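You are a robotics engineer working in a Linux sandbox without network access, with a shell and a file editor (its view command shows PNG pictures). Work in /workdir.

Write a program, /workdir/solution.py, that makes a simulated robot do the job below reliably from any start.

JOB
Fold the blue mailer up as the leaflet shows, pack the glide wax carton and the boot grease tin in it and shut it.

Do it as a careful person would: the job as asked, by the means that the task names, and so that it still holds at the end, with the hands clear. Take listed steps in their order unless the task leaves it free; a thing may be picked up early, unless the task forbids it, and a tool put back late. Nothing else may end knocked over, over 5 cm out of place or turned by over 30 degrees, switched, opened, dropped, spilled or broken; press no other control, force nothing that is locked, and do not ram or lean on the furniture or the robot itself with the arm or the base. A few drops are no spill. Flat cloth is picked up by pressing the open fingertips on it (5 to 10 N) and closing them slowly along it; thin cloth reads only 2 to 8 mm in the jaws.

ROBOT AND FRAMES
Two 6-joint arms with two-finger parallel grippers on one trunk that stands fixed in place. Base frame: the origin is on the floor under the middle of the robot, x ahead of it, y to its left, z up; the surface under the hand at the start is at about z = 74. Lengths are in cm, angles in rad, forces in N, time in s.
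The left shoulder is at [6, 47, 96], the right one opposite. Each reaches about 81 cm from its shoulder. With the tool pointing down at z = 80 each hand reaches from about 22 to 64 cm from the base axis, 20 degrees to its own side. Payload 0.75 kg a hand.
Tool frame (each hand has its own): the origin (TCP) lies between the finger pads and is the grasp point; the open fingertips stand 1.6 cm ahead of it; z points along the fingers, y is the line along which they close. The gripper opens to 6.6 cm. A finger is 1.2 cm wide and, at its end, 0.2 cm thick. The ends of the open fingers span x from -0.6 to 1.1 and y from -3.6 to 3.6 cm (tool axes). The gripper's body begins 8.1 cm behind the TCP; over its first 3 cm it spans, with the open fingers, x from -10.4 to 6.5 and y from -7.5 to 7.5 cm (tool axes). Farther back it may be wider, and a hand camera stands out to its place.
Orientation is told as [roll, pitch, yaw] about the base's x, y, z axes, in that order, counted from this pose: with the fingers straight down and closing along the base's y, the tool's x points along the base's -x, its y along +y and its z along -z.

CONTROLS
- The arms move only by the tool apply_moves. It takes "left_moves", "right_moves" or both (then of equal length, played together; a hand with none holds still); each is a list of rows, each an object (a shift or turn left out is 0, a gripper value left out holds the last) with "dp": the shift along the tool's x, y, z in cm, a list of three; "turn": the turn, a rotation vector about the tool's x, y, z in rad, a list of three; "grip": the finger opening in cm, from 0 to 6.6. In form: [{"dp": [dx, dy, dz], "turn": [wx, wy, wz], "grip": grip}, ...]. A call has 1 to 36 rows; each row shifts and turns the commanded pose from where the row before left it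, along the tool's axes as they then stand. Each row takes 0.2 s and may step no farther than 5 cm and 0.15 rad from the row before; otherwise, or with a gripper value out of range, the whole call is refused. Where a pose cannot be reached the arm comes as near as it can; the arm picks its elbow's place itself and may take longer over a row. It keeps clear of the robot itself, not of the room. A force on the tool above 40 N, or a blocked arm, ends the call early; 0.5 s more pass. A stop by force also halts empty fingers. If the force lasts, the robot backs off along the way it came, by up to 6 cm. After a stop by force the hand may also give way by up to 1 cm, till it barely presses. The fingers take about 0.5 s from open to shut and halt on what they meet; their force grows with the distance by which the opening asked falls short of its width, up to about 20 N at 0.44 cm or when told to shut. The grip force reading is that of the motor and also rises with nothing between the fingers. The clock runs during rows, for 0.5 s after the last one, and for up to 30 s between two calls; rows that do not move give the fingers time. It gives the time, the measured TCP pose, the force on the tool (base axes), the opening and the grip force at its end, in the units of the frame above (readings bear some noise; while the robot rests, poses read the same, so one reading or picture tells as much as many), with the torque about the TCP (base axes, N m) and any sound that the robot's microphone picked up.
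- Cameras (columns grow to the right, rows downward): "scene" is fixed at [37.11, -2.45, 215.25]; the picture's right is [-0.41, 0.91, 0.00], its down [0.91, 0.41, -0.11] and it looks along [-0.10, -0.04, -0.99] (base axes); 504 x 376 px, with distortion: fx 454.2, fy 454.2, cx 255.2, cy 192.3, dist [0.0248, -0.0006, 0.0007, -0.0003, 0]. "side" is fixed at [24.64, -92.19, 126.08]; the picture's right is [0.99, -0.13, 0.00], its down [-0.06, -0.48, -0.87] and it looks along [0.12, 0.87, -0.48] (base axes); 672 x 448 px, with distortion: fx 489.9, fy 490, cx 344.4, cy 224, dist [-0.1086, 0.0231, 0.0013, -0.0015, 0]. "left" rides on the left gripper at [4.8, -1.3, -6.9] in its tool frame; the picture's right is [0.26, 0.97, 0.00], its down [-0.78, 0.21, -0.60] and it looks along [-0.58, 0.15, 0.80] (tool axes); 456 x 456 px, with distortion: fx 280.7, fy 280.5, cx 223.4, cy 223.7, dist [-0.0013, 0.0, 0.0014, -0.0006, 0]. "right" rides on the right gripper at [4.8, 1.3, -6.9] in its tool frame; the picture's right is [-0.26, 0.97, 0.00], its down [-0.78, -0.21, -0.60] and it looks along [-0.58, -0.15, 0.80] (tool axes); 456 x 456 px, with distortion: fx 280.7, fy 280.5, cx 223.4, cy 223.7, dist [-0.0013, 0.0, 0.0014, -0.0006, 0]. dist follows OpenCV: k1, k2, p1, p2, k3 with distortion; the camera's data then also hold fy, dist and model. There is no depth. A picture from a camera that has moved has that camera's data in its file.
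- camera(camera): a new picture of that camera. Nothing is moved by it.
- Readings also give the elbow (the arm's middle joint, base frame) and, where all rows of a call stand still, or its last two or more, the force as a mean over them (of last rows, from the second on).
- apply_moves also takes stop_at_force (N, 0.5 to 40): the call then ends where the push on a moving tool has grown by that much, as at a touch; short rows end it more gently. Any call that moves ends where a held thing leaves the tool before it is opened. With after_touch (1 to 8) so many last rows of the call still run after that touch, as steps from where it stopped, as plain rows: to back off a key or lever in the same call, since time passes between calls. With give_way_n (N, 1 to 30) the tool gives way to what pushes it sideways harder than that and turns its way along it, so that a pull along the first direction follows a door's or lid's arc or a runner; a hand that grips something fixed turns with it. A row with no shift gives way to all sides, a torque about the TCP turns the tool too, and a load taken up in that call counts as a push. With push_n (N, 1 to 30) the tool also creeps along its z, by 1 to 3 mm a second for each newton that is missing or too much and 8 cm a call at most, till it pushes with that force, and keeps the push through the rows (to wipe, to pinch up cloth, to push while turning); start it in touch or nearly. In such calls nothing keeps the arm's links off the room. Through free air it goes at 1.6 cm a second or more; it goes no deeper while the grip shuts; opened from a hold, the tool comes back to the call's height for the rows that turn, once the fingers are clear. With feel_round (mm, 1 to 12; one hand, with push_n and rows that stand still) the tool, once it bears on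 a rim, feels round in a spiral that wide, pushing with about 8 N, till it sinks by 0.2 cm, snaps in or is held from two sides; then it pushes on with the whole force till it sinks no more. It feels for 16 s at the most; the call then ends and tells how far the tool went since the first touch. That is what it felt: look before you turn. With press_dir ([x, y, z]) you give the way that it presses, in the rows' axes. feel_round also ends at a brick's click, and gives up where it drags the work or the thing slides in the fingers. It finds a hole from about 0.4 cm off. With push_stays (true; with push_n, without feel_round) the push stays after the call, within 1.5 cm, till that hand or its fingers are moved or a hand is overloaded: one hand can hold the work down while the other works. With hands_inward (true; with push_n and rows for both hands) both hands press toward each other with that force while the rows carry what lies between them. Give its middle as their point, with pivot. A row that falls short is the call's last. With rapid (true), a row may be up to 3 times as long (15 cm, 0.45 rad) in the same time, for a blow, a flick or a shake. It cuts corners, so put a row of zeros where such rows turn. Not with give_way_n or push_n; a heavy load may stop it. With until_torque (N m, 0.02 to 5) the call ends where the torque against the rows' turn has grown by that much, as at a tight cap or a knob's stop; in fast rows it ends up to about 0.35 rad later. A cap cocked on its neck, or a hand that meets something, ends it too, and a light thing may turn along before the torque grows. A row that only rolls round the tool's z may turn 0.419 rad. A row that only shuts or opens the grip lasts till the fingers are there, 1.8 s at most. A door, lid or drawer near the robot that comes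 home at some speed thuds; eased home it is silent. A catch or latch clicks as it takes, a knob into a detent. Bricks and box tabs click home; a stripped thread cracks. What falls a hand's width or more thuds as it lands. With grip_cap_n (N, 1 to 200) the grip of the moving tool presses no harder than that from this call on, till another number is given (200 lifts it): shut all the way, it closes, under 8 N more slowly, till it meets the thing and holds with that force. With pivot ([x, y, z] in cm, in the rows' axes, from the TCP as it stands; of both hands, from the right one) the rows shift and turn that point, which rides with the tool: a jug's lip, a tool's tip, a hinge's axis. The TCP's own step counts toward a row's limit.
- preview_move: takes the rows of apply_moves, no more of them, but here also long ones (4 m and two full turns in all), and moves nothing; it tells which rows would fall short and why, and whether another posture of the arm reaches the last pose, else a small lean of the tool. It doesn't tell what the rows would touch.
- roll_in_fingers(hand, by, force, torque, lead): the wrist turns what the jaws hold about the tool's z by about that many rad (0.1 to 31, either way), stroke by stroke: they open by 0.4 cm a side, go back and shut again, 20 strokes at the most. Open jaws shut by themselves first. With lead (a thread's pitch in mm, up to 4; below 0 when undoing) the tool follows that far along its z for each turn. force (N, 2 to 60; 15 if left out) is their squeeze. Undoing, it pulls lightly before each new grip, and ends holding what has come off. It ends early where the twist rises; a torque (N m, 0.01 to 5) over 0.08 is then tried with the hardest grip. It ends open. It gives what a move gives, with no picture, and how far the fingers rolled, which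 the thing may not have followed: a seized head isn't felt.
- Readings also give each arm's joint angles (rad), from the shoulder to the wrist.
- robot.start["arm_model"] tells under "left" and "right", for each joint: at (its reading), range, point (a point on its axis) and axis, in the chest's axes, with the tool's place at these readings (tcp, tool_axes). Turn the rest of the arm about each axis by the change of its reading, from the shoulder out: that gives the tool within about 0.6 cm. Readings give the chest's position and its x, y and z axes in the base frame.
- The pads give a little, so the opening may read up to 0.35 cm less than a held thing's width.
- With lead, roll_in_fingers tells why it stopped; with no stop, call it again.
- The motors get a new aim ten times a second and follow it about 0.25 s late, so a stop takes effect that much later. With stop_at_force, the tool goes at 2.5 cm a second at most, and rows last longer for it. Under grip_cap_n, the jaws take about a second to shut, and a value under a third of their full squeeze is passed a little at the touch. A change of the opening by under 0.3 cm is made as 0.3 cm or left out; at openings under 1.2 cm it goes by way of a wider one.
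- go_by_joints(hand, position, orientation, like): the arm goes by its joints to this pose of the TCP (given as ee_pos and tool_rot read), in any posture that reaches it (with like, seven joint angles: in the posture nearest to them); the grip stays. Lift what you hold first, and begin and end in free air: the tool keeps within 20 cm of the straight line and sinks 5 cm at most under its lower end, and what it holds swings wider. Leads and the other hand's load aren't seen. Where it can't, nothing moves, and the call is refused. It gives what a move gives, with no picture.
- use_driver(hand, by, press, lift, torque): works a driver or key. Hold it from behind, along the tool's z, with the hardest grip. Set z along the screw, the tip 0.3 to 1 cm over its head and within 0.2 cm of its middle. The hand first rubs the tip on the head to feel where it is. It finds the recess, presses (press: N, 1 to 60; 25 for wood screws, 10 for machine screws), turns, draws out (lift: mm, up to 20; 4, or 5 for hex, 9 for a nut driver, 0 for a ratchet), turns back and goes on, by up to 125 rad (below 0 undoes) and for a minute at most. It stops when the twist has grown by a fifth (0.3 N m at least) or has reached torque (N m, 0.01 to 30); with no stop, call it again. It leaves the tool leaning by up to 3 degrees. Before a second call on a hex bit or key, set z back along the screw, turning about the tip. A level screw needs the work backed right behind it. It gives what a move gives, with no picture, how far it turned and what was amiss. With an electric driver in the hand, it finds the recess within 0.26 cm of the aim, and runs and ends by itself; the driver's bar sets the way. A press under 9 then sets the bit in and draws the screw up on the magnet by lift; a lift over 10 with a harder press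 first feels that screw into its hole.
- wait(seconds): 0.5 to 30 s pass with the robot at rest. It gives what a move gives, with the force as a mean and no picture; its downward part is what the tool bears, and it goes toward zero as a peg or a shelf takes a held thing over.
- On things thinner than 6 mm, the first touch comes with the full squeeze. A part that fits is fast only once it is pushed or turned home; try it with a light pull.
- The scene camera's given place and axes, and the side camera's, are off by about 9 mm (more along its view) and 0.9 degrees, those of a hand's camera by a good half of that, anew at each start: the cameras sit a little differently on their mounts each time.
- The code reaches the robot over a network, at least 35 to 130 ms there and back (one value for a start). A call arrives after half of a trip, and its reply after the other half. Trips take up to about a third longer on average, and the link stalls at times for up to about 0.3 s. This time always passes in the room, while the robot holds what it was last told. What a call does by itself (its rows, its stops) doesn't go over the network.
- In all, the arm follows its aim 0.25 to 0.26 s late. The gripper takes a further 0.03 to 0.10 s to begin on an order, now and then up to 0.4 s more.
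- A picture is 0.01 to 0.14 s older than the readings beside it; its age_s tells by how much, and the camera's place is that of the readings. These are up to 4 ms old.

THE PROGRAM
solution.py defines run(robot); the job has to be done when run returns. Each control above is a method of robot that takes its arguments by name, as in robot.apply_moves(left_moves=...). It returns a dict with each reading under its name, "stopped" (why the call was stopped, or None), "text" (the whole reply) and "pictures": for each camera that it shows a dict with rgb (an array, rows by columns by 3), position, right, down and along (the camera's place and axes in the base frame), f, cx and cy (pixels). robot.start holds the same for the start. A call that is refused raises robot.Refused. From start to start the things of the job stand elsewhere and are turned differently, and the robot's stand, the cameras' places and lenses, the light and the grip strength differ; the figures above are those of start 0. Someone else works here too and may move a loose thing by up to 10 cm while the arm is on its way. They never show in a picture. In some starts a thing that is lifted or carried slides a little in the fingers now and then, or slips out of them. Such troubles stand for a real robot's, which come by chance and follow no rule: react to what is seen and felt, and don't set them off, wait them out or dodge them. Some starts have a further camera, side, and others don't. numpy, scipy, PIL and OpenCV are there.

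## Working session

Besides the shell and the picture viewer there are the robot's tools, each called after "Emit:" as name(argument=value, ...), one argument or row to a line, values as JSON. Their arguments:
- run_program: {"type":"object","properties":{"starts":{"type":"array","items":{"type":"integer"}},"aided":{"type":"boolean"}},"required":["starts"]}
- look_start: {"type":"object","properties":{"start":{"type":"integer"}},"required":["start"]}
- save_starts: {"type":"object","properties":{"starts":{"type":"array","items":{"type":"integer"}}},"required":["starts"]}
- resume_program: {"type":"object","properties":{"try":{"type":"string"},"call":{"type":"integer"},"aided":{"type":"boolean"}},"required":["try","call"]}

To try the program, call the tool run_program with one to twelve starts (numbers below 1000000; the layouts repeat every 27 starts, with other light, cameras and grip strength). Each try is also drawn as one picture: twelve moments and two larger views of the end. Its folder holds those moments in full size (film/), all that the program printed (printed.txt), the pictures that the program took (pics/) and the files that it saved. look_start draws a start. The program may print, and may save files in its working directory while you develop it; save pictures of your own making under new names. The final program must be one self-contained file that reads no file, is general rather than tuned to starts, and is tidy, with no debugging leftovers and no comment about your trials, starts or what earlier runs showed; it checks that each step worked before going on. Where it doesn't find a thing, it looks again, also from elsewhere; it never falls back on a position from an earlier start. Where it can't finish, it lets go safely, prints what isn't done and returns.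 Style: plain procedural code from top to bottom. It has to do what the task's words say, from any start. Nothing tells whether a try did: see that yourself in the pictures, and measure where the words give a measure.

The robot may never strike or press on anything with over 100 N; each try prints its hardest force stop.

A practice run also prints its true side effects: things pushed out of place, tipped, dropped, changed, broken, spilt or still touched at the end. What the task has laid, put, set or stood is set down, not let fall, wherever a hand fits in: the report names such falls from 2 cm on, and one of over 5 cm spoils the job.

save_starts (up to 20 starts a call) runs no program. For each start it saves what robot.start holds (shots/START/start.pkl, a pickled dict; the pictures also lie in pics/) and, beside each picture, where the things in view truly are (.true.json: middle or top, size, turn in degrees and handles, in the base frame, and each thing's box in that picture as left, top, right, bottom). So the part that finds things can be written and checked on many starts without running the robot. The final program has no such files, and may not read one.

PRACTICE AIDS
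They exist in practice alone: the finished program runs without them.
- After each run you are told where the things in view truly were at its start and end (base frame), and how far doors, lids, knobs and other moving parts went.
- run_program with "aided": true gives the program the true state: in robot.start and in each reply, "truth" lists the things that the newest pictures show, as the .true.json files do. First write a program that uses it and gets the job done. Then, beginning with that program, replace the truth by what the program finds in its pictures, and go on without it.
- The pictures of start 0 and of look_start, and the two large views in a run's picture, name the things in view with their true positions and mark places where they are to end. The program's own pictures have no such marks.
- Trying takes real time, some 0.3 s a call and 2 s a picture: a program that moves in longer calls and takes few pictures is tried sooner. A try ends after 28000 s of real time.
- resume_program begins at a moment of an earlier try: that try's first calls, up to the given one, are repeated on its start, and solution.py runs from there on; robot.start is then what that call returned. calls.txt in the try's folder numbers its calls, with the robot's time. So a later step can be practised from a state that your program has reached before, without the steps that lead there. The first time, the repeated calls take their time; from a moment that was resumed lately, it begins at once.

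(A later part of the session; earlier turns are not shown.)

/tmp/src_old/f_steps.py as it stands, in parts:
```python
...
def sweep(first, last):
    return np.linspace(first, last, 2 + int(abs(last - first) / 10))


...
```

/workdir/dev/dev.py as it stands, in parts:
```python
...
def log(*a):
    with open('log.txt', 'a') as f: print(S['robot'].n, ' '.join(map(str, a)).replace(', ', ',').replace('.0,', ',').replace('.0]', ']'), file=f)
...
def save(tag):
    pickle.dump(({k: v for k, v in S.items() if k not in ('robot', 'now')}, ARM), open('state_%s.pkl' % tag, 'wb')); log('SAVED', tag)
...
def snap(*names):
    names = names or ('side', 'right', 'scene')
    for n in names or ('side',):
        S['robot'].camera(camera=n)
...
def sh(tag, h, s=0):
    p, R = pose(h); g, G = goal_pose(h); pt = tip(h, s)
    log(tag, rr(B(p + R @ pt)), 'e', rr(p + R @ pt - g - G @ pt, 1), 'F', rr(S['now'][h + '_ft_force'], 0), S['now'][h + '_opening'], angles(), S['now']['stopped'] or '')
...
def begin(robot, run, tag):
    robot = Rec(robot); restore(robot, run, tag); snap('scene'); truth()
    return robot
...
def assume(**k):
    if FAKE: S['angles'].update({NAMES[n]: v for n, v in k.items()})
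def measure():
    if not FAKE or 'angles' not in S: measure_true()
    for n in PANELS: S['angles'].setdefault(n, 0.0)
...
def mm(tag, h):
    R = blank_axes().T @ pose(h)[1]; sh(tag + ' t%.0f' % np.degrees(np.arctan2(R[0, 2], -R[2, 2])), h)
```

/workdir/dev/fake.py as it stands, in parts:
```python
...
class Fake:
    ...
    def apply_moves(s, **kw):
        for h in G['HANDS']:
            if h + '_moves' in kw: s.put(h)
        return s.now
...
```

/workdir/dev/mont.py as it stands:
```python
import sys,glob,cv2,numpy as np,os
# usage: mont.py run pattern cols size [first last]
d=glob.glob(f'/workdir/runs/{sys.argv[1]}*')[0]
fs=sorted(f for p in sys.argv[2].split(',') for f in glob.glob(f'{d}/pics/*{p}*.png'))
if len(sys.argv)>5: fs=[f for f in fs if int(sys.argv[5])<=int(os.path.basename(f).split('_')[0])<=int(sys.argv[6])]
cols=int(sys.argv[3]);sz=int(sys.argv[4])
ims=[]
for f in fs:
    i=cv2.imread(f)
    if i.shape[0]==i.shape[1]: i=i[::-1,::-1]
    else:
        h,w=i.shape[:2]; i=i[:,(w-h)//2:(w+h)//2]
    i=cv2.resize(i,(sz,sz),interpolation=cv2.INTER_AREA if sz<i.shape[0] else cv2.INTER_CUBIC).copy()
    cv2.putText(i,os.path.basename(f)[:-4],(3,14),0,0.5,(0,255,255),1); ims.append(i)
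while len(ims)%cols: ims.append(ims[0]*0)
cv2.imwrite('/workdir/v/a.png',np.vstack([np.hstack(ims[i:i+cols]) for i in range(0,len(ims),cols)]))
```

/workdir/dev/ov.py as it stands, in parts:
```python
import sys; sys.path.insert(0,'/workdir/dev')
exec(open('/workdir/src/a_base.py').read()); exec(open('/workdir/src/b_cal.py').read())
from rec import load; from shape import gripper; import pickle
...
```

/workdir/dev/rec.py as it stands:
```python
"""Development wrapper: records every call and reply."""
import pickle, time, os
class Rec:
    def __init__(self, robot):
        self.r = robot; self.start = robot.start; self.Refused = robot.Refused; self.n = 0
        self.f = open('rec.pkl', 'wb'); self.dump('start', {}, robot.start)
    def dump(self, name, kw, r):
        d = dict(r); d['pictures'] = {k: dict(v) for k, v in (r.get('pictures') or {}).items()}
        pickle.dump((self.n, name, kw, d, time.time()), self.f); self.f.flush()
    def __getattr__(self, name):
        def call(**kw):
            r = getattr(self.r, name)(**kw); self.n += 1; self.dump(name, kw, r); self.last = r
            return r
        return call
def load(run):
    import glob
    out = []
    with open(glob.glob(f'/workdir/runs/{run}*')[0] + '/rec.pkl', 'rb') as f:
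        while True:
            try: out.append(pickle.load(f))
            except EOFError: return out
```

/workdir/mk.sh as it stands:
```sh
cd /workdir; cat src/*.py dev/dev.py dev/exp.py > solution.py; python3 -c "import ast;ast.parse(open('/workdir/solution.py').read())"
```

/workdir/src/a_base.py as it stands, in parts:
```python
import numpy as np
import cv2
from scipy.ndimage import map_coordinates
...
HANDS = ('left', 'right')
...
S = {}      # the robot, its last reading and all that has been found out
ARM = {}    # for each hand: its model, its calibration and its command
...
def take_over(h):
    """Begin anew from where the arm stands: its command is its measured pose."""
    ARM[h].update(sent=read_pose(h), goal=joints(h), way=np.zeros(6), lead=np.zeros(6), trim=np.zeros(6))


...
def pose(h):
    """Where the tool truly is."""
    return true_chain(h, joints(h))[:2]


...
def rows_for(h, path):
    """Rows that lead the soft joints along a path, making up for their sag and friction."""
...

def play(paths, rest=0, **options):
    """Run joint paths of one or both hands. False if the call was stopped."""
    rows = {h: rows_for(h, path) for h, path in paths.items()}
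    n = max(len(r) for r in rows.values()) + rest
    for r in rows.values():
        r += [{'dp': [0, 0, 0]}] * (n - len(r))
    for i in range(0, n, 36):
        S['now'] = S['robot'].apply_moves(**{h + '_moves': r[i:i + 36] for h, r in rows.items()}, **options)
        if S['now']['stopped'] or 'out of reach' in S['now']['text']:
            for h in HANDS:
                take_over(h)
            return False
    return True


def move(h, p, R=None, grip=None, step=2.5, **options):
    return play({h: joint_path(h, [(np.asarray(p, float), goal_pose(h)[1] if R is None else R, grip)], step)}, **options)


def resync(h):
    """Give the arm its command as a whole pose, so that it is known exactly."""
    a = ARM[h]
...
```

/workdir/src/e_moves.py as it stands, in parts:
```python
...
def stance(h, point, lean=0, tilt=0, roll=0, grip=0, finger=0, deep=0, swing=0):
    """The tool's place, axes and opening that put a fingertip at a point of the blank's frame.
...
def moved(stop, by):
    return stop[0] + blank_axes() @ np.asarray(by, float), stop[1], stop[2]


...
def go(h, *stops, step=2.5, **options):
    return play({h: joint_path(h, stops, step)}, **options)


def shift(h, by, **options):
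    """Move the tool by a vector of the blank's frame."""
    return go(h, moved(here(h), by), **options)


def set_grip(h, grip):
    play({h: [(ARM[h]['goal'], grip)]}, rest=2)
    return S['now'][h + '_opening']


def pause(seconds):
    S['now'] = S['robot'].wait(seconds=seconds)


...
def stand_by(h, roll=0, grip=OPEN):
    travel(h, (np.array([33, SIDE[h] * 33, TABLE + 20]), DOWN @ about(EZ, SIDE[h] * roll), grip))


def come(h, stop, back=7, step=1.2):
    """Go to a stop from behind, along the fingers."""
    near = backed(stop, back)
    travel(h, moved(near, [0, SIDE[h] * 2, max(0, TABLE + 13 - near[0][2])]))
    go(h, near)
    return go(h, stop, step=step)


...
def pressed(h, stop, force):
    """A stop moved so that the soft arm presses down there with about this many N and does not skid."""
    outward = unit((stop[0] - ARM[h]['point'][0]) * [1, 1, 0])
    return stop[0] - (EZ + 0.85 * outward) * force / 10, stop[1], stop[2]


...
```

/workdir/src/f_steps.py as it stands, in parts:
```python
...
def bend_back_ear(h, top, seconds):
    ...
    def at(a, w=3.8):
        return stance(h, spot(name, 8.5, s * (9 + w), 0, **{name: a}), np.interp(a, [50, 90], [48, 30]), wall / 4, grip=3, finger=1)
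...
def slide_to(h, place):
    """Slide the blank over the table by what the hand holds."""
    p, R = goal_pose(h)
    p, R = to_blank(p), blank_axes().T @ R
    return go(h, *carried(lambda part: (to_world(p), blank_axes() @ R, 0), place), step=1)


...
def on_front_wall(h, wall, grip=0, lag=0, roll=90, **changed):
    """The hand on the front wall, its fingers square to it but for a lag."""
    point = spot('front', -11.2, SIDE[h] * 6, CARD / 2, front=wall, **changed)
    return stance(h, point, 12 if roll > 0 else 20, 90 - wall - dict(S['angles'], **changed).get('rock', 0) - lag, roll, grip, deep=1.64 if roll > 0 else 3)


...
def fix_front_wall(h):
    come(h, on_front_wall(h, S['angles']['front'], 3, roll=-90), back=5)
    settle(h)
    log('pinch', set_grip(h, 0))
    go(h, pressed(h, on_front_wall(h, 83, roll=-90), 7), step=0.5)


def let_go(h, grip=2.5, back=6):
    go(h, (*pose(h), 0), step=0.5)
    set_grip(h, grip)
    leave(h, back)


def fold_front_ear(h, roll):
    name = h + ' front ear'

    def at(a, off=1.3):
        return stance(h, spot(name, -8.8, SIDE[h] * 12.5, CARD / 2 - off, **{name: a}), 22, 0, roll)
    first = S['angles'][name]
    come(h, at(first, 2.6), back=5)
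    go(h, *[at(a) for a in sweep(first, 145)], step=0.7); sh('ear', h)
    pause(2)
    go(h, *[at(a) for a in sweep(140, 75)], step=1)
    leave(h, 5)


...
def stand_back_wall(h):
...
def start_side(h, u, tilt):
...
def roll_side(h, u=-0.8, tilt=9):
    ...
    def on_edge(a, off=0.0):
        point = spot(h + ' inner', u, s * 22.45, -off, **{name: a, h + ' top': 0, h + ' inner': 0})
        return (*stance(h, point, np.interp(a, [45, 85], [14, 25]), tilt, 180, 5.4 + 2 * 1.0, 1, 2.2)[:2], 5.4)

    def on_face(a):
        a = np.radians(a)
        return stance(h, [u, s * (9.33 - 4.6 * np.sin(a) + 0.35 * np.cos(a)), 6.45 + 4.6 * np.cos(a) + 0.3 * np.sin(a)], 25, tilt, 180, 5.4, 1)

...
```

```bash
cd /workdir && python3 - <<'E'
s=open('src/a_base.py').read()
i=s.index('def play(paths'); j=s.index('def move(h')
s=s[:i]+'''def play(paths, rest=0, **options):
    """Run joint paths of one or both hands. False if the call was stopped by more than card sliding off a finger."""
    rows = {h: rows_for(h, path) for h, path in paths.items()}
    n = max(len(r) for r in rows.values()) + rest
    for r in rows.values():
        r += [{'dp': [0, 0, 0]}] * (n - len(r))
    for i in range(0, n, 36):
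        S['now'] = S['robot'].apply_moves(**{h + '_moves': r[i:i + 36] for h, r in rows.items()}, **options)
        why = S['now']['stopped'] or ''
        if why or 'out of reach' in S['now']['text']:
            whole = {h: paths.get(h, [(ARM[h]['goal'], ARM[h]['grip'])]) for h in HANDS}
            for h in HANDS:
                take_over(h)
            if 'left the tool' not in why:
                return False
            done = i + int(re.search(r'row (\\d+)', why + ' row 36').group(1))
            return play({h: path[min(done, len(path) - 1):] for h, path in whole.items()}, rest, **options)
    return True


'''+s[j:]
s=s.replace('import numpy as np\n','import re\n\nimport numpy as np\n',1)
open('src/a_base.py','w').write(s)
s=open('src/f_steps.py').read()
i=s.index('    def on_face(a):')
s=s[:i]+'''    def face(a, r):
        """Where the inner fingertip lies on the inner wall, as (d, z), once that has turned by a."""
        top, a = np.radians(min(a, 90)), np.radians(a)
        return (np.array([9.33, 6.45]) + 0.67 * np.array([-np.sin(top), np.cos(top)])
                + r * np.array([-np.sin(a), np.cos(a)]) + 0.2 * np.array([np.cos(a), np.sin(a)]))

    def on_face(a):
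        d, z = face(a, 4.1)
        return stance(h, [u, s * d, z], 25, tilt, 180, 5.8, 1)

    def astride(a):
        span = face(a, np.interp(a, [110, 180], [4.1, 3.65])) - [9.5, 2.8]
        return stance(h, [u, s * 9.5, 2.8], np.degrees(np.arctan2(span[1], -span[0])), tilt, 180, np.linalg.norm(span), -1)
    first = S['angles'][name] - 12
    stand_by(h, 180)
    come(h, moved(on_edge(first), [0, s * 1.0, 0]), back=6)
    go(h, *[on_edge(a) for a in sweep(first, 85)], step=0.6); sh('upright', h, s); assume(**{h[0] + 'ow': 90})
    go(h, *[on_face(a) for a in sweep(10, 85)], step=0.5); sh('face', h, s); snap('right'); assume(**{h[0] + 'wt': 85})
    go(h, *[on_face(a) for a in sweep(90, 112)], step=0.5); sh('face', h, s); assume(**{h[0] + 'iw': 22})
    go(h, *[astride(a) for a in sweep(115, 150, 4)], step=0.4); sh('close', h, -s); snap('right'); assume(**{h[0] + 'iw': 60})
    go(h, *[astride(a) for a in sweep(154, 176, 4)], step=0.3); sh('in', h, -s)
    set_grip(h, 0); sh('squeezed', h, -s); snap('right')
'''
s=s.replace("180, 5.4 + 2 * 1.0, 1, 2.2)[:2], 5.4)","180, 5.8 + 2 * 1.0, 1, 2.2)[:2], 5.8)")
s=s.replace("sweep(first, 145)], step=0.7); sh('ear', h)\n    pause(2)\n    go(h, *[at(a) for a in sweep(140, 75)], step=1)","sweep(first, 155)], step=0.7); sh('ear', h)\n    pause(12)\n    go(h, *[at(a) for a in sweep(150, 80)], step=1)")
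open('src/f_steps.py','w').write(s)
E
cat > dev/exp.py <<'E'
def run(robot):
    begin(robot, '035', 'front')
    h, o = 'right', 'left'
    measure()
    go(o, *[pressed(o, on_front_wall(o, a), 6) for a in sweep(95, 148)], step=0.5); mm('over', o)
    pause(30); mm('held', o)
    go(o, *[pressed(o, on_front_wall(o, a), (a - 80) / 11) for a in sweep(140, 84)], step=0.7); mm('back', o); assume(F=83)
    measure(); slide_to(o, [36, 1, 0]); measure()
    go(o, pressed(o, on_front_wall(o, 84), 4), step=0.5); measure()
    fold_front_ear(h, 0); assume(rfe=85); measure(); sh('fe', h); save('fe')
    fix_front_wall(h); let_go(o); measure(); save('fixed')
    bend_back_ear(o, 150, 2); assume(lbe=85); measure(); save('lbe')
    S['lead'] = stand_back_wall(o); assume(B=88)
    let_go(h); stand_by(h); assume(F=88); measure(); sh('end', o); save('stood')
    start_side(h, -3.5, 11); stand_by(h); snap('scene'); measure(); sh('side', h); save('side')
    if S['angles']['right outer'] > 70: S['angles']['right outer'] = 44
    roll_side(h); save('rolled')
    set_grip(h, 4); measure(); sh('open', h); snap()
E
./mk.sh; python3 dev/fake.py 035 38
```

```text
Traceback (most recent call last):
  File "/workdir/dev/fake.py", line 35, in <module>
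    try: G['run'](Fake(r))
         ~~~~~~~~^^^^^^^^^
  File "/workdir/solution.py", line 953, in run
    go(o, *[pressed(o, on_front_wall(o, a), 6) for a in sweep(95, 148)], step=0.5); mm('over', o)
    ~~^^^^^^^^^^^^^^^^^^^^^^^^^^^^^^^^^^^^^^^^^^^^^^^^^^^^^^^^^^^^^^^^^^^^^^^^^^^^
  File "/workdir/solution.py", line 498, in go
    return play({h: joint_path(h, stops, step)}, **options)
                    ~~~~~~~~~~^^^^^^^^^^^^^^^^
  File "/workdir/solution.py", line 150, in joint_path
    raise Trouble('the %s hand cannot reach %s' % (h, np.round(p1, 1)) + str(np.round(q, 2)))
Trouble: the left hand cannot reach [31.9  5.4 76.5][ 0.74  1.16  0.84  0.73  1.77 -0.87]
```

```bash
cd /workdir && sed -i "s/^    go(o, \*\[pressed(o, on_front_wall(o, a), 6) for a in sweep(95, 148)\]/    go(o, (*pose(o), 0), step=0.5); go(o, on_front_wall(o, 83), step=0.5); assume(F=83); measure(); slide_to(o, [28.5, 0, 0]); measure()\n    go(o, *[pressed(o, on_front_wall(o, a), 6) for a in sweep(95, 145)]/" dev/exp.py; ./mk.sh; python3 dev/fake.py 035 38
```

```text
4   near lrail/left back ear=-1.1 lrail/back=-1.0 lrail/lid=0.3
6   near lrail/left back ear=-0.4 lrail/back=-0.3 lrail/lid=0.4
12   near h:d405/rail=0.4
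14   near h:d405/rail=0.6
17 SAVED fe
19   near h:d405/cam=0.2
26 SAVED fixed
35 SAVED lbe
57 SAVED stood
80 SAVED side
93 SAVED rolled

dry run ok
```

Emit:
resume_program(
  try="035_start13",
  call=120,
  aided=true,
)

```text
start 13: the program ran to its end; ended at 470 s after 120 calls; force stops 0; side effects: coach mailer left back ear is still touched; coach mailer right inner is still touched; picture: runs/040_start13/film.png
truly, at the start (base frame, cm): blue mailer middle [36.8, 0.3, 74.1], turned -91.0 degrees; glide wax carton middle [48.6, 25.7, 74.9], turned -35.0 degrees; blue mailer inside top [37.2, 0.2, 74.3], turned -91.0 degrees; boot grease tin middle [44.0, -35.3, 74.9], turned -97.0 degrees; blue mailer right wall top middle [36.5, -15.7, 74.1], turned to 0.0 degrees (shut 90.0, open 0.0); blue mailer right outer wall middle [36.6, -12.2, 74.1], turned to -0.0 degrees (shut 90.0, open 0.0); blue mailer right inner wall middle [36.5, -19.2, 74.1], turned to 0.0 degrees (shut 90.0, open 0.0); blue mailer right back ear middle [45.3, -11.4, 74.1], turned to 0.0 degrees (shut 90.0, open 0.0); blue mailer right front ear middle [27.9, -11.1, 74.1], turned to -0.0 degrees (shut 90.0, open 0.0); blue mailer left outer wall middle [37.0, 12.7, 74.1], turned to -0.0 degrees (shut 90.0, open 0.0); blue mailer left front ear middle [28.3, 11.9, 74.1], turned to -0.0 degrees (shut 90.0, open 0.0); blue mailer right lid wing middle [54.1, -10.6, 74.1], turned to 0.0 degrees (shut 90.0, open 0.0); blue mailer left wall top middle [37.1, 16.2, 74.1], turned to 0.0 degrees (shut 90.0, open 0.0); blue mailer back wall middle [45.6, 0.1, 74.1], turned to -0.0 degrees (shut 90.0, open 0.0); blue mailer left inner wall middle [37.2, 19.7, 74.1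], turned to 0.0 degrees (shut 90.0, open 0.0); blue mailer front wall middle [28.0, 0.4, 74.1], turned to 0.0 degrees (shut 90.0, open 0.0)
truly, at the end (base frame, cm): blue mailer middle [35.6, 1.2, 74.1], turned -90.0 degrees; glide wax carton middle [48.6, 25.7, 74.9], turned -35.0 degrees; blue mailer inside top [36.0, 1.2, 74.3], turned -90.0 degrees; boot grease tin middle [44.0, -35.3, 74.9], turned -97.0 degrees; blue mailer right outer wall middle [35.7, -8.2, 77.3], turned to 88.5 degrees (shut 90.0, open 0.0); blue mailer right inner wall middle [35.7, -6.0, 77.8], turned to 61.2 degrees (shut 90.0, open 0.0); blue mailer right wall top middle [35.7, -7.9, 80.5], turned to 88.9 degrees (shut 90.0, open 0.0); blue mailer left back ear middle [38.6, 10.2, 77.1], turned to 90.4 degrees (shut 90.0, open 0.0); blue mailer right front ear middle [32.2, -7.8, 77.4], turned to 89.3 degrees (shut 90.0, open 0.0); blue mailer left outer wall middle [35.5, 13.7, 74.2], turned to 0.7 degrees (shut 90.0, open 0.0); blue mailer right back ear middle [38.8, -7.8, 77.1], turned to 89.4 degrees (shut 90.0, open 0.0); blue mailer left wall top middle [35.5, 17.2, 74.2], turned to 0.5 degrees (shut 90.0, open 0.0); blue mailer left front ear middle [29.3, 12.7, 77.1], turned to -5.9 degrees (shut 90.0, open 0.0); blue mailer right lid wing middle [41.3, -9.2, 86.0], turned to 0.0 degrees (shut 90.0, open 0.0); blue mailer front wall middle [29.7, 1.2, 77.3], turned to 84.7 degrees (shut 90.0, open 0.0); blue mailer back wall middle [41.2, 1.3, 77.3], turned to 90.7 degrees (shut 90.0, open 0.0)
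truly, parts that move: blue mailer right wall top turns from 90 (shut) to 0 (open) degrees: 0 at the start, 0 to 92.7 on the way, 88.9 at the end; blue mailer right outer wall turns from 90 (shut) to 0 (open) degrees: -0 at the start, -0 to 90.4 on the way, 88.5 at the end; blue mailer right inner wall turns from 90 (shut) to 0 (open) degrees: 0 at the start, 0 to 71.1 on the way, 61.2 at the end; blue mailer right back ear turns from 90 (shut) to 0 (open) degrees: 0 at the start, 0 to 147.7 on the way, 89.4 at the end; blue mailer right front ear turns from 90 (shut) to 0 (open) degrees: -0 at the start, -17.2 to 143.3 on the way, 89.3 at the end; blue mailer left outer wall turns from 90 (shut) to 0 (open) degrees: -0 at the start, -0 to 5.6 on the way, 0.7 at the end; blue mailer left front ear turns from 90 (shut) to 0 (open) degrees: -0 at the start, -17.2 to 0.1 on the way, -5.9 at the end; blue mailer right lid wing turns from 90 (shut) to 0 (open) degrees: 0 at the start, 0 to 0 on the way, 0 at the end
```

```bash
cd /workdir && cat runs/040*/log.txt | cut -c1-190; python3 dev/mont.py 040 right 4 330
```

```text
7   near lrail/left back ear=-1.1 lrail/back=-1.0 lrail/lid=0.3
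8 over t-55 [-2.11,5.18,3.22] e [0.5,-0.9,1.4] F [-4,4,16] 0.25 M[29.3,1.1],1 B=23 F=142 lbe=1 lfe=-8 llw=1 rbe=84 rfe=-8 
9 held t-55 [-1.95,5.27,2.99] e [0.7,-0.8,1.2] F [3,-2,12] 0.23 M[29.3,1.1],1 B=20 F=144 lbe=1 lfe=-17 llw=1 rbe=84 rfe=-17 
9   near lrail/left back ear=-0.5 lrail/back=-0.4 lrail/lid=0.3
10 back t6 [-6.08,5.34,4.96] e [-0,-0.3,0.9] F [2,-7,-1] 0.23 M[29.4,1.2],2 B=23 F=85 lbe=1 lfe=-6 llw=1? rbe=84 rfe=-6 
19 ear [-2.7,-6.48,3.7] e [0.7,-0.1,0.1] F [-6,-7,4] 0.0 M[35.7,1.2],2 B=24 F=83 lbe=1 lfe=-6 llw=1? rbe=84 rfe=143 
24 fe [-3.55,-15.18,11.42] e [0,-0,-0.1] F [8,7,-5] 0.0 M[35.6,1.2],1 B=24 F=82 lbe=1 lfe=-6 llw=1? rbe=84 rfe=85 
24 SAVED fe
25   near h:d405/cam=0.2
26   near h:d405/cam=0.0
31 pinch 0.17
37 SAVED fixed
41 under [9.01,12.9,0.42] e [0.3,0.2,0] F [-5,5,4] 3.05 M[35.6,1.2],1 B=24 F=82 lbe=4 lfe=-6? llw=1 rbe=84 rfe=85 
42 top [7.75,6,3.1] e [0.3,0.2,-0] F [-8,8,3] 3.05 M[35.8,1],0 B=25 F=82 lbe=150 lfe=-6 llw=1 rbe=84 rfe=85 
47 SAVED lbe
55 pinch 0.17
56 wall t31 [1.84,9.4,1.97] e [-0,0,0.3] F [1,0,8] 0.17 M[35.6,1.1],1 B=74 F=82 lbe=89 lfe=-6 llw=1 rbe=84 rfe=85 
64 pinch 0.17
65 wall t31 [1.78,9.26,1.51] e [0.3,-0.2,0.6] F [-1,-2,10] 0.17 M[35.7,1.1],1 B=85 F=82 lbe=90 lfe=-6 llw=1 rbe=84 rfe=85 
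71 pinch 0.17
72 wall t29 [1.64,9.28,1.21] e [0.2,-0.1,0.5] F [1,-1,8] 0.17 M[35.7,1.1],1 B=88 F=82 lbe=90 lfe=-6 llw=1 rbe=84 rfe=85 
78 end [1.89,9.24,1.12] e [0.2,-0.1,0.4] F [1,-1,9] 0.17 M[35.7,1.1],1 B=89 F=82 lbe=89 lfe=-6 llw=1 rbe=84 rfe=85 
78 SAVED stood
79 rolled [1.79,9.41,1.19] e [-0.1,0,0.1] F [4,-9,-0] 0.17 M[35.8,1.2],2,t6 B=89 F=82 lbe=88 lfe=-6 llw=1 low=6 rbe=84 rfe=85 
85 under [-3,-19.93,1.02] e [0.5,-0,0.2] F [-4,-3,5] 5.47 M[35.8,1.2],2,t6 B=88 F=82 lbe=88 lfe=-6 llw=1 low=5 rbe=84? rfe=85 
89 pinch 0.17
89 pinched [-3.34,-18.36,6.01] e [0.1,-0.2,0.1] F [2,1,4] 0.17 M[35.8,1.1],1,t2 B=89 F=82 lbe=90 lfe=-6 llw=1 low=2 rbe=84? rfe=85 riw=4 row=25 rwt=4 
90 up [-3.35,-9.93,10.81] e [0.1,-0.2,0.1] F [-5,-9,1] 0.17 M[35.7,1.2],1,t1 B=89 F=82? lbe=90 lfe=-6 llw=1 rbe=84? rfe=88 row=85 rwt=2 
102 side [-3.73,-33.75,18.95] e [0.2,-0.2,0.6] F [2,1,-6] 6.6 M[35.8,1.1],2 B=90 F=82 lbe=89 lfe=-6 llw=1 rbe=86 rfe=85 row=43 rwt=2? 
102 SAVED side
107 upright [-0.11,-10.54,11.21] e [0.3,0.1,0.4] F [-7,-6,1] 5.8 M[35.7,1.1],1 B=90 F=82? lbe=90 lfe=-6 llw=1? rbe=89 rfe=88 riw=3 row=82 rwt=4 
108 face [-0.35,-4.73,7.54] e [0.5,-0.1,0.5] F [-4,-7,5] 5.8 M[35.6,1.2],1 B=90 F=82? lbe=90 lfe=-6 llw=1? rbe=90 rfe=90 riw=13 row=90 rwt=69 
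109   near rrail/right inner=-0.3
110 face [-0.53,-4.73,5.45] e [0.3,0.1,0.4] F [2,2,6] 5.83 M[35.6,1.2],1 B=90 F=83 lbe=90 lfe=-6 llw=1? rbe=90 rfe=90 riw=29 row=90 rwt=82 
110   near rrail/right inner=-0.2
111 close [-0.52,-9.33,3.23] e [0.3,0.1,0.4] F [-7,-9,6] 2.85 M[35.6,1.2],0 B=90 F=84 lbe=90 lfe=-6 llw=1? rbe=90 rfe=90 riw=57 row=90 rwt=92 
113 in [-0.53,-9.34,3.36] e [0.3,0.4,0.6] F [-4,-7,5] 1.85 M[35.6,1.2],0 B=91 F=85 lbe=90 lfe=-6 llw=1? rbe=90 rfe=89 riw=70 row=89 rwt=93 
114 squeezed [-0.55,-9.36,3.26] e [0.3,0.4,0.5] F [-5,-6,5] 1.82 M[35.6,1.2],0 B=91 F=85 lbe=90 lfe=-6 llw=1? rbe=90 rfe=89 riw=71 row=89 rwt=92 
115 SAVED rolled
117 open [-0.16,-8.6,3.24] e [0.3,0.4,0.4] F [-1,-2,4] 4.05 M[35.6,1.2],0 B=91 F=85 lbe=90 lfe=-6 llw=1? rbe=89 rfe=89 riw=61 row=88 rwt=89 
```

View /workdir/v/a.png

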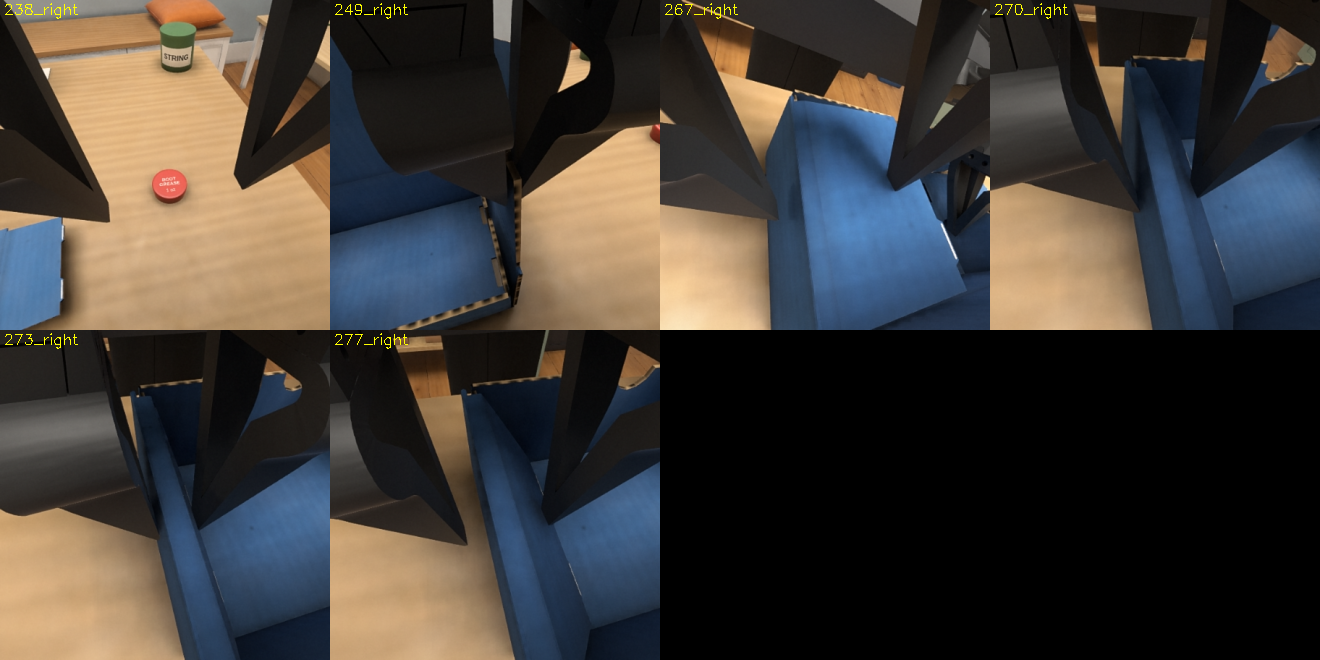

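```bash
cd /workdir && cat > dev/exp.py <<'E'
def run(robot):
    begin(robot, '040', 'rolled')
    h, o, s = 'right', 'left', -1
    measure(); snap('right')
    def at(z, grip, lean=0, d=9.5): return stance(h, [-0.8, s * d, z], lean, 9, 180, grip, -1)
    go(h, at(2.8, 2.6, 0, 9.7), at(2.8, 3.2, 0, 9.9), step=0.3); sh('loose', h, -s)
    go(h, at(0.6, 3.4, 0, 9.9), step=0.3); sh('low', h, -s); snap('right')
    go(h, at(0.7, 3.0), at(0.8, 2.5), at(0.8, 2.0), at(0.8, 1.5), at(0.8, 1.0), step=0.3); sh('in', h, -s)
    set_grip(h, 0); sh('squeezed', h, -s); log(S['now'][h + '_gripper_force']); snap('right'); pause(2); sh('squeezed', h, -s)
    if S['now'][h + '_opening'] > 1.2:
        for lean in (-4, -8):
            go(h, at(0.8, 3.0, lean), step=0.3); set_grip(h, 0); sh('lean', h, -s)
    if S['now'][h + '_opening'] > 1.2:
        go(h, at(0.8, 0, 0), step=0.3); sh('lean0', h, -s)
        shift(h, [0, s * 0.8, 0], step=0.2); sh('out', h, -s)
        shift(h, [0, -s * 0.8, 0], step=0.2); sh('back', h, -s)
        shift(h, [0, 0, 0.8], step=0.2); sh('up', h, -s)
        shift(h, [0, 0, -0.8], step=0.2); sh('down', h, -s)
    save('rolled')
    set_grip(h, 4); measure(); sh('open', h); snap('right')
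E
./mk.sh
```

```text
(no output)
```

Emit:
resume_program(
  try="040_start13",
  call=235,
  aided=true,
)

```text
start 13: the program ran to its end; ended at 483 s after 14 calls; force stops 0; side effects: coach mailer left back ear is still touched; coach mailer right inner is still touched; picture: runs/041_start13/film.png
truly, at the start (base frame, cm): blue mailer middle [36.8, 0.3, 74.1], turned -91.0 degrees; glide wax carton middle [48.6, 25.7, 74.9], turned -35.0 degrees; blue mailer inside top [37.2, 0.2, 74.3], turned -91.0 degrees; boot grease tin middle [44.0, -35.3, 74.9], turned -97.0 degrees; blue mailer right wall top middle [36.5, -15.7, 74.1], turned to 0.0 degrees (shut 90.0, open 0.0); blue mailer right outer wall middle [36.6, -12.2, 74.1], turned to -0.0 degrees (shut 90.0, open 0.0); blue mailer right inner wall middle [36.5, -19.2, 74.1], turned to 0.0 degrees (shut 90.0, open 0.0); blue mailer right back ear middle [45.3, -11.4, 74.1], turned to 0.0 degrees (shut 90.0, open 0.0); blue mailer right front ear middle [27.9, -11.1, 74.1], turned to -0.0 degrees (shut 90.0, open 0.0); blue mailer left outer wall middle [37.0, 12.7, 74.1], turned to -0.0 degrees (shut 90.0, open 0.0); blue mailer left front ear middle [28.3, 11.9, 74.1], turned to -0.0 degrees (shut 90.0, open 0.0); blue mailer right lid wing middle [54.1, -10.6, 74.1], turned to 0.0 degrees (shut 90.0, open 0.0); blue mailer left wall top middle [37.1, 16.2, 74.1], turned to 0.0 degrees (shut 90.0, open 0.0); blue mailer back wall middle [45.6, 0.1, 74.1], turned to -0.0 degrees (shut 90.0, open 0.0); blue mailer left inner wall middle [37.2, 19.7, 74.1], turned to 0.0 degrees (shut 90.0, open 0.0); blue mailer front wall middle [28.0, 0.4, 74.1], turned to 0.0 degrees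 (shut 90.0, open 0.0)
truly, at the end (base frame, cm): blue mailer middle [35.7, 1.4, 74.2], turned -90.0 degrees; glide wax carton middle [48.6, 25.7, 74.9], turned -35.0 degrees; blue mailer inside top [36.1, 1.4, 74.3], turned -90.0 degrees; boot grease tin middle [44.0, -35.3, 74.9], turned -97.0 degrees; blue mailer right outer wall middle [35.7, -8.0, 77.3], turned to 88.6 degrees (shut 90.0, open 0.0); blue mailer right inner wall middle [35.7, -6.4, 77.8], turned to 92.1 degrees (shut 90.0, open 0.0); blue mailer left back ear middle [38.7, 10.4, 77.1], turned to 90.8 degrees (shut 90.0, open 0.0); blue mailer right wall top middle [35.7, -7.8, 80.6], turned to 68.8 degrees (shut 90.0, open 0.0); blue mailer left outer wall middle [35.6, 13.9, 74.2], turned to 0.8 degrees (shut 90.0, open 0.0); blue mailer right back ear middle [38.8, -7.6, 77.1], turned to 89.5 degrees (shut 90.0, open 0.0); blue mailer left wall top middle [35.6, 17.4, 74.2], turned to 0.5 degrees (shut 90.0, open 0.0); blue mailer left front ear middle [29.5, 12.9, 77.1], turned to -5.9 degrees (shut 90.0, open 0.0); blue mailer front wall middle [29.7, 1.4, 77.3], turned to 84.8 degrees (shut 90.0, open 0.0); blue mailer back wall middle [41.3, 1.4, 77.3], turned to 91.2 degrees (shut 90.0, open 0.0); blue mailer left inner wall middle [35.6, 20.8, 74.3], turned to 0.4 degrees (shut 90.0, open 0.0); blue mailer left lid wing middle [41.0, 11.9, 86.0], turned to 1.2 degrees (shut 90.0, open 0.0)
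truly, parts that move: blue mailer right wall top turns from 90 (shut) to 0 (open) degrees: 0 at the start, 0 to 92.7 on the way, 68.8 at the end; blue mailer right outer wall turns from 90 (shut) to 0 (open) degrees: -0 at the start, -0 to 90.4 on the way, 88.6 at the end; blue mailer right inner wall turns from 90 (shut) to 0 (open) degrees: 0 at the start, 0 to 110.2 on the way, 92.1 at the end; blue mailer right back ear turns from 90 (shut) to 0 (open) degrees: 0 at the start, 0 to 90 on the way, 89.5 at the end; blue mailer right front ear turns from 90 (shut) to 0 (open) degrees: -0 at the start, -17.2 to 143.3 on the way, 89.5 at the end; blue mailer left outer wall turns from 90 (shut) to 0 (open) degrees: -0 at the start, -0 to 5.6 on the way, 0.8 at the end; blue mailer left front ear turns from 90 (shut) to 0 (open) degrees: -0 at the start, -17.2 to -0 on the way, -5.9 at the end; blue mailer right lid wing turns from 90 (shut) to 0 (open) degrees: 0 at the start, 0 to 0 on the way, 0 at the end
```

```bash
cd /workdir && cat runs/041*/log.txt | cut -c1-190; python3 dev/mont.py 041 right 4 380
```

```text
4 loose [-0.43,-9.89,3.04] e [0.4,0,0.2] F [-5,-8,4] 3.25 M[35.6,1.2],0 B=91 F=85 lbe=90 lfe=-6 rbe=89 rfe=89 riw=63 row=89 rwt=89 
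5 low [-0.52,-9.5,0.99] e [0.3,0.3,0.4] F [-3,-4,4] 3.25 M[35.6,1.2],0 B=91 F=85 lbe=90 lfe=-6 rbe=90 rfe=89 riw=66 row=89 rwt=93 
8 in [-0.59,-9.35,1.16] e [0.2,0.2,0.4] F [-6,-9,1] 1.02 M[35.6,1.4],0,t1 B=91 F=85 lbe=91 lfe=-6 rbe=90 rfe=90 riw=109 row=90 rwt=70 
9 squeezed [-0.52,-9.18,1.25] e [0.3,0.2,0.5] F [-5,-9,-0] 0.82 M[35.7,1.4],0,t1 B=91 F=85 lbe=92 lfe=-6 low=1 rbe=90 rfe=90 riw=110 row=90 rwt=70 
9 25.6
11 squeezed [-0.5,-9.15,1.3] e [0.3,0.3,0.5] F [-5,-9,1] 0.82 M[35.7,1.5],0,t1 B=91 F=85 lbe=92 lfe=-6 llw=1 low=1 rbe=90 rfe=90? riw=110 row=90 rwt=70 
11 SAVED rolled
13 open [-0.55,-8.67,1.39] e [0.3,0.5,0.6] F [-3,-4,-1] 4.05 M[35.7,1.4],0 B=91 F=85 lbe=91 lfe=-6 llw=1 rbe=90 rfe=90? riw=92 row=89 rwt=69 
```

View /workdir/v/a.png

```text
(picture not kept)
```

```bash
cd /workdir && cat > dev/exp.py <<'E'
def run(robot):
    begin(robot, '040', 'rolled')
    h, o, s = 'right', 'left', -1
    measure(); pause(25); sh('crept', h, -s)
    def at(z, grip, lean=0, d=9.5): return stance(h, [-0.8, s * d, z], lean, 9, 180, grip, -1)
    def note(tag): sh(tag + ' g%.0f' % S['now'][h + '_gripper_force'], h, -s); log(' ', [l[-80:] for l in S['now']['text'].split('\n')[17:] if 'stops so far' not in l]) if len(S['now']['text'].split('\n')) > 18 and tag == 'x' else 0
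    go(h, at(2.8, 2.6, 0, 9.7), at(2.8, 3.2, 0, 9.9), step=0.3)
    go(h, at(0.9, 3.4, 0, 9.9), step=0.3); note('low')
    go(h, at(1.0, 3.0), at(1.1, 2.5), at(1.1, 2.0), at(1.1, 1.5), at(1.1, 1.0), step=0.3); note('in')
    set_grip(h, 0); note('squeezed')
    base = (*pose(h), 0)
    play({h: [(ARM[h]['goal'], 0)]}, rest=3, grip_cap_n=11); note('cap')
    for f in (8, 14, 20, 26, 32):
        go(h, pressed(h, base, f), step=0.3); note('press%d' % f)
    pause(10); note('x'); snap('right')
    go(h, (*pose(h), 0), step=0.4); note('relax')
    save('rolled')
    set_grip(h, 4); measure(); sh('open', h); snap('right')
E
./mk.sh
```

```text
(no output)
```

Emit:
resume_program(
  try="040_start13",
  call=235,
  aided=true,
)

```text
start 13: the program ran to its end; ended at 526 s after 20 calls; force stops 0; side effects: coach mailer left back ear is still touched; picture: runs/042_start13/film.png
truly, at the start (base frame, cm): blue mailer middle [36.8, 0.3, 74.1], turned -91.0 degrees; glide wax carton middle [48.6, 25.7, 74.9], turned -35.0 degrees; blue mailer inside top [37.2, 0.2, 74.3], turned -91.0 degrees; boot grease tin middle [44.0, -35.3, 74.9], turned -97.0 degrees; blue mailer right wall top middle [36.5, -15.7, 74.1], turned to 0.0 degrees (shut 90.0, open 0.0); blue mailer right outer wall middle [36.6, -12.2, 74.1], turned to -0.0 degrees (shut 90.0, open 0.0); blue mailer right inner wall middle [36.5, -19.2, 74.1], turned to 0.0 degrees (shut 90.0, open 0.0); blue mailer right back ear middle [45.3, -11.4, 74.1], turned to 0.0 degrees (shut 90.0, open 0.0); blue mailer right front ear middle [27.9, -11.1, 74.1], turned to -0.0 degrees (shut 90.0, open 0.0); blue mailer left outer wall middle [37.0, 12.7, 74.1], turned to -0.0 degrees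 (shut 90.0, open 0.0); blue mailer left front ear middle [28.3, 11.9, 74.1], turned to -0.0 degrees (shut 90.0, open 0.0); blue mailer right lid wing middle [54.1, -10.6, 74.1], turned to 0.0 degrees (shut 90.0, open 0.0); blue mailer left wall top middle [37.1, 16.2, 74.1], turned to 0.0 degrees (shut 90.0, open 0.0); blue mailer back wall middle [45.6, 0.1, 74.1], turned to -0.0 degrees (shut 90.0, open 0.0); blue mailer left inner wall middle [37.2, 19.7, 74.1], turned to 0.0 degrees (shut 90.0, open 0.0); blue mailer front wall middle [28.0, 0.4, 74.1], turned to 0.0 degrees (shut 90.0, open 0.0)
truly, at the end (base frame, cm): blue mailer middle [35.7, 1.2, 74.2], turned -90.0 degrees; glide wax carton middle [48.6, 25.7, 74.9], turned -35.0 degrees; blue mailer inside top [36.1, 1.2, 74.4], turned -90.0 degrees; boot grease tin middle [44.0, -35.3, 74.9], turned -97.0 degrees; blue mailer right inner wall middle [35.7, -7.4, 77.6], turned to 99.3 degrees (shut 90.0, open 0.0); blue mailer right outer wall middle [35.8, -8.1, 77.5], turned to 89.6 degrees (shut 90.0, open 0.0); blue mailer left back ear middle [38.7, 10.2, 77.1], turned to 90.7 degrees (shut 90.0, open 0.0); blue mailer right wall top middle [35.7, -7.7, 80.7], turned to 80.0 degrees (shut 90.0, open 0.0); blue mailer left outer wall middle [35.6, 13.7, 74.2], turned to 0.8 degrees (shut 90.0, open 0.0); blue mailer left front ear middle [29.6, 12.7, 77.1], turned to -5.8 degrees (shut 90.0, open 0.0); blue mailer left wall top middle [35.6, 17.2, 74.2], turned to 0.5 degrees (shut 90.0, open 0.0); blue mailer front wall middle [29.9, 1.2, 77.3], turned to 87.9 degrees (shut 90.0, open 0.0); blue mailer back wall middle [41.3, 1.3, 77.4], turned to 91.2 degrees (shut 90.0, open 0.0); blue mailer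 left inner wall middle [35.5, 20.6, 74.3], turned to 0.4 degrees (shut 90.0, open 0.0); blue mailer left lid wing middle [41.0, 11.9, 86.0], turned to 1.2 degrees (shut 90.0, open 0.0); blue mailer right lid wing middle [41.2, -9.2, 86.2], turned to 0.0 degrees (shut 90.0, open 0.0)
truly, parts that move: blue mailer right wall top turns from 90 (shut) to 0 (open) degrees: 0 at the start, 0 to 92.1 on the way, 80 at the end; blue mailer right outer wall turns from 90 (shut) to 0 (open) degrees: -0 at the start, -0 to 90 on the way, 89.6 at the end; blue mailer right inner wall turns from 90 (shut) to 0 (open) degrees: 0 at the start, 0 to 111 on the way, 99.3 at the end; blue mailer right back ear turns from 90 (shut) to 0 (open) degrees: 0 at the start, 0 to 0 on the way, 0 at the end; blue mailer right front ear turns from 90 (shut) to 0 (open) degrees: -0 at the start, -0 to 89.6 on the way, 89.5 at the end; blue mailer left outer wall turns from 90 (shut) to 0 (open) degrees: -0 at the start, -0 to 0.8 on the way, 0.8 at the end; blue mailer left front ear turns from 90 (shut) to 0 (open) degrees: -0 at the start, -5.9 to -0 on the way, -5.8 at the end; blue mailer right lid wing turns from 90 (shut) to 0 (open) degrees: 0 at the start, 0 to 0 on the way, 0 at the end
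```

```bash
cd /workdir && cat runs/042*/log.txt | cut -c1-200
```

```text
3 crept [-0.03,-9.36,3.32] e [0.4,0.4,0.5] F [-2,-3,7] 1.57 M[35.6,1.2],1 B=91 F=85 lbe=90 lfe=-6 rfe=90 riw=88 row=90 rwt=80 
5 low g0 [-0.56,-9.73,1.21] e [0.3,0.2,0.3] F [-4,-7,4] 3.5 M[35.6,1.2],1 B=91 F=85 lbe=90 lfe=-6 llw=1 rfe=89 riw=81 row=88 rwt=77 
7 in g1 [-0.78,-9.5,1.18] e [0,0,0.1] F [-1,-2,-2] 1.05 M[35.5,1.2],0 B=91 F=85 lbe=90 lfe=-6 llw=1 rfe=90 riw=110 row=90 rwt=69 
8 squeezed g25 [-0.77,-9.37,1.23] e [0.1,0,0.1] F [0,-1,-1] 0.82 M[35.5,1.3],0 B=91 F=85 lbe=91 lfe=-6 llw=1 rfe=90 riw=111 row=90 rwt=69 
9 cap g24 [-0.72,-9.3,1.28] e [0.1,0.1,0.2] F [-0,-1,-2] 0.82 M[35.6,1.3],0 B=91 F=85 lbe=91 lfe=-6 llw=1 rfe=90 riw=111 row=90 rwt=69 
10 press8 g25 [-0.75,-9.32,1.16] e [0.4,0.6,0.7] F [8,10,0] 0.82 M[35.6,1.3],0 B=91 F=85 lbe=91 lfe=-6 llw=1 rfe=90 riw=111 row=90 rwt=69 
11 press14 g11 [-0.71,-9.32,1.19] e [0.8,1,1.4] F [2,5,6] 0.88 M[35.6,1.3],0 B=91 F=85 lbe=91 lfe=-6 llw=1 rfe=90 riw=111 row=90 rwt=69 
12 press20 g11 [-0.73,-9.41,1.11] e [1,1.4,1.9] F [6,9,13] 0.9 M[35.6,1.3],0 B=91 F=85 lbe=91 lfe=-6 llw=1 rfe=90 riw=110 row=90 rwt=70 
13 press26 g12 [-0.78,-9.44,0.88] e [1.3,1.8,2.3] F [7,11,16] 0.9 M[35.6,1.3],0 B=91 F=85 lbe=91 lfe=-6 llw=1 rfe=90 riw=106 row=90 rwt=74 
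14   note None ['heard: click,click']
14 press32 g12 [-0.88,-9.45,0.58] e [1.5,2.2,2.6] F [7,11,16] 0.93 M[35.5,1.2],0 B=91 F=85 lbe=90 lfe=-6 llw=1 rfe=90 riw=100 row=90 rwt=80 
15 x g12 [-1.05,-9.57,0.44] e [1.3,2.1,2.4] F [5,8,16] 0.93 M[35.4,1.1],0 B=91 F=88 lbe=90 lfe=-6 llw=1 rfe=90 riw=100 row=90 rwt=80 
15   ['right_joint angles: [0.979,0.639,0,1.709,-0.147,0.614,-1.944]','right_elbow: [18.7,-28.22,116.5]','chest position: [-0,0.01,95.98]','chest axes: [[1,0,0.0001],[0,1,-0.0002],[-0.0001,0.0002,1]]'
17 relax g13 [-0.74,-9.41,0.81] e [0.3,0.2,0.4] F [1,1,-7] 0.93 M[35.7,1.2],0,t1 B=91 F=88 lbe=91 lfe=-6 llw=1 rfe=90? riw=100 row=90 rwt=80 
17 SAVED rolled
19 open [-0.66,-8.47,1.38] e [0.5,0.6,0.9] F [3,6,-6] 4.03 M[35.7,1.2],0 B=91 F=88 lbe=91 lfe=-6 llw=1 rfe=90? riw=99 row=90 rwt=80 
```

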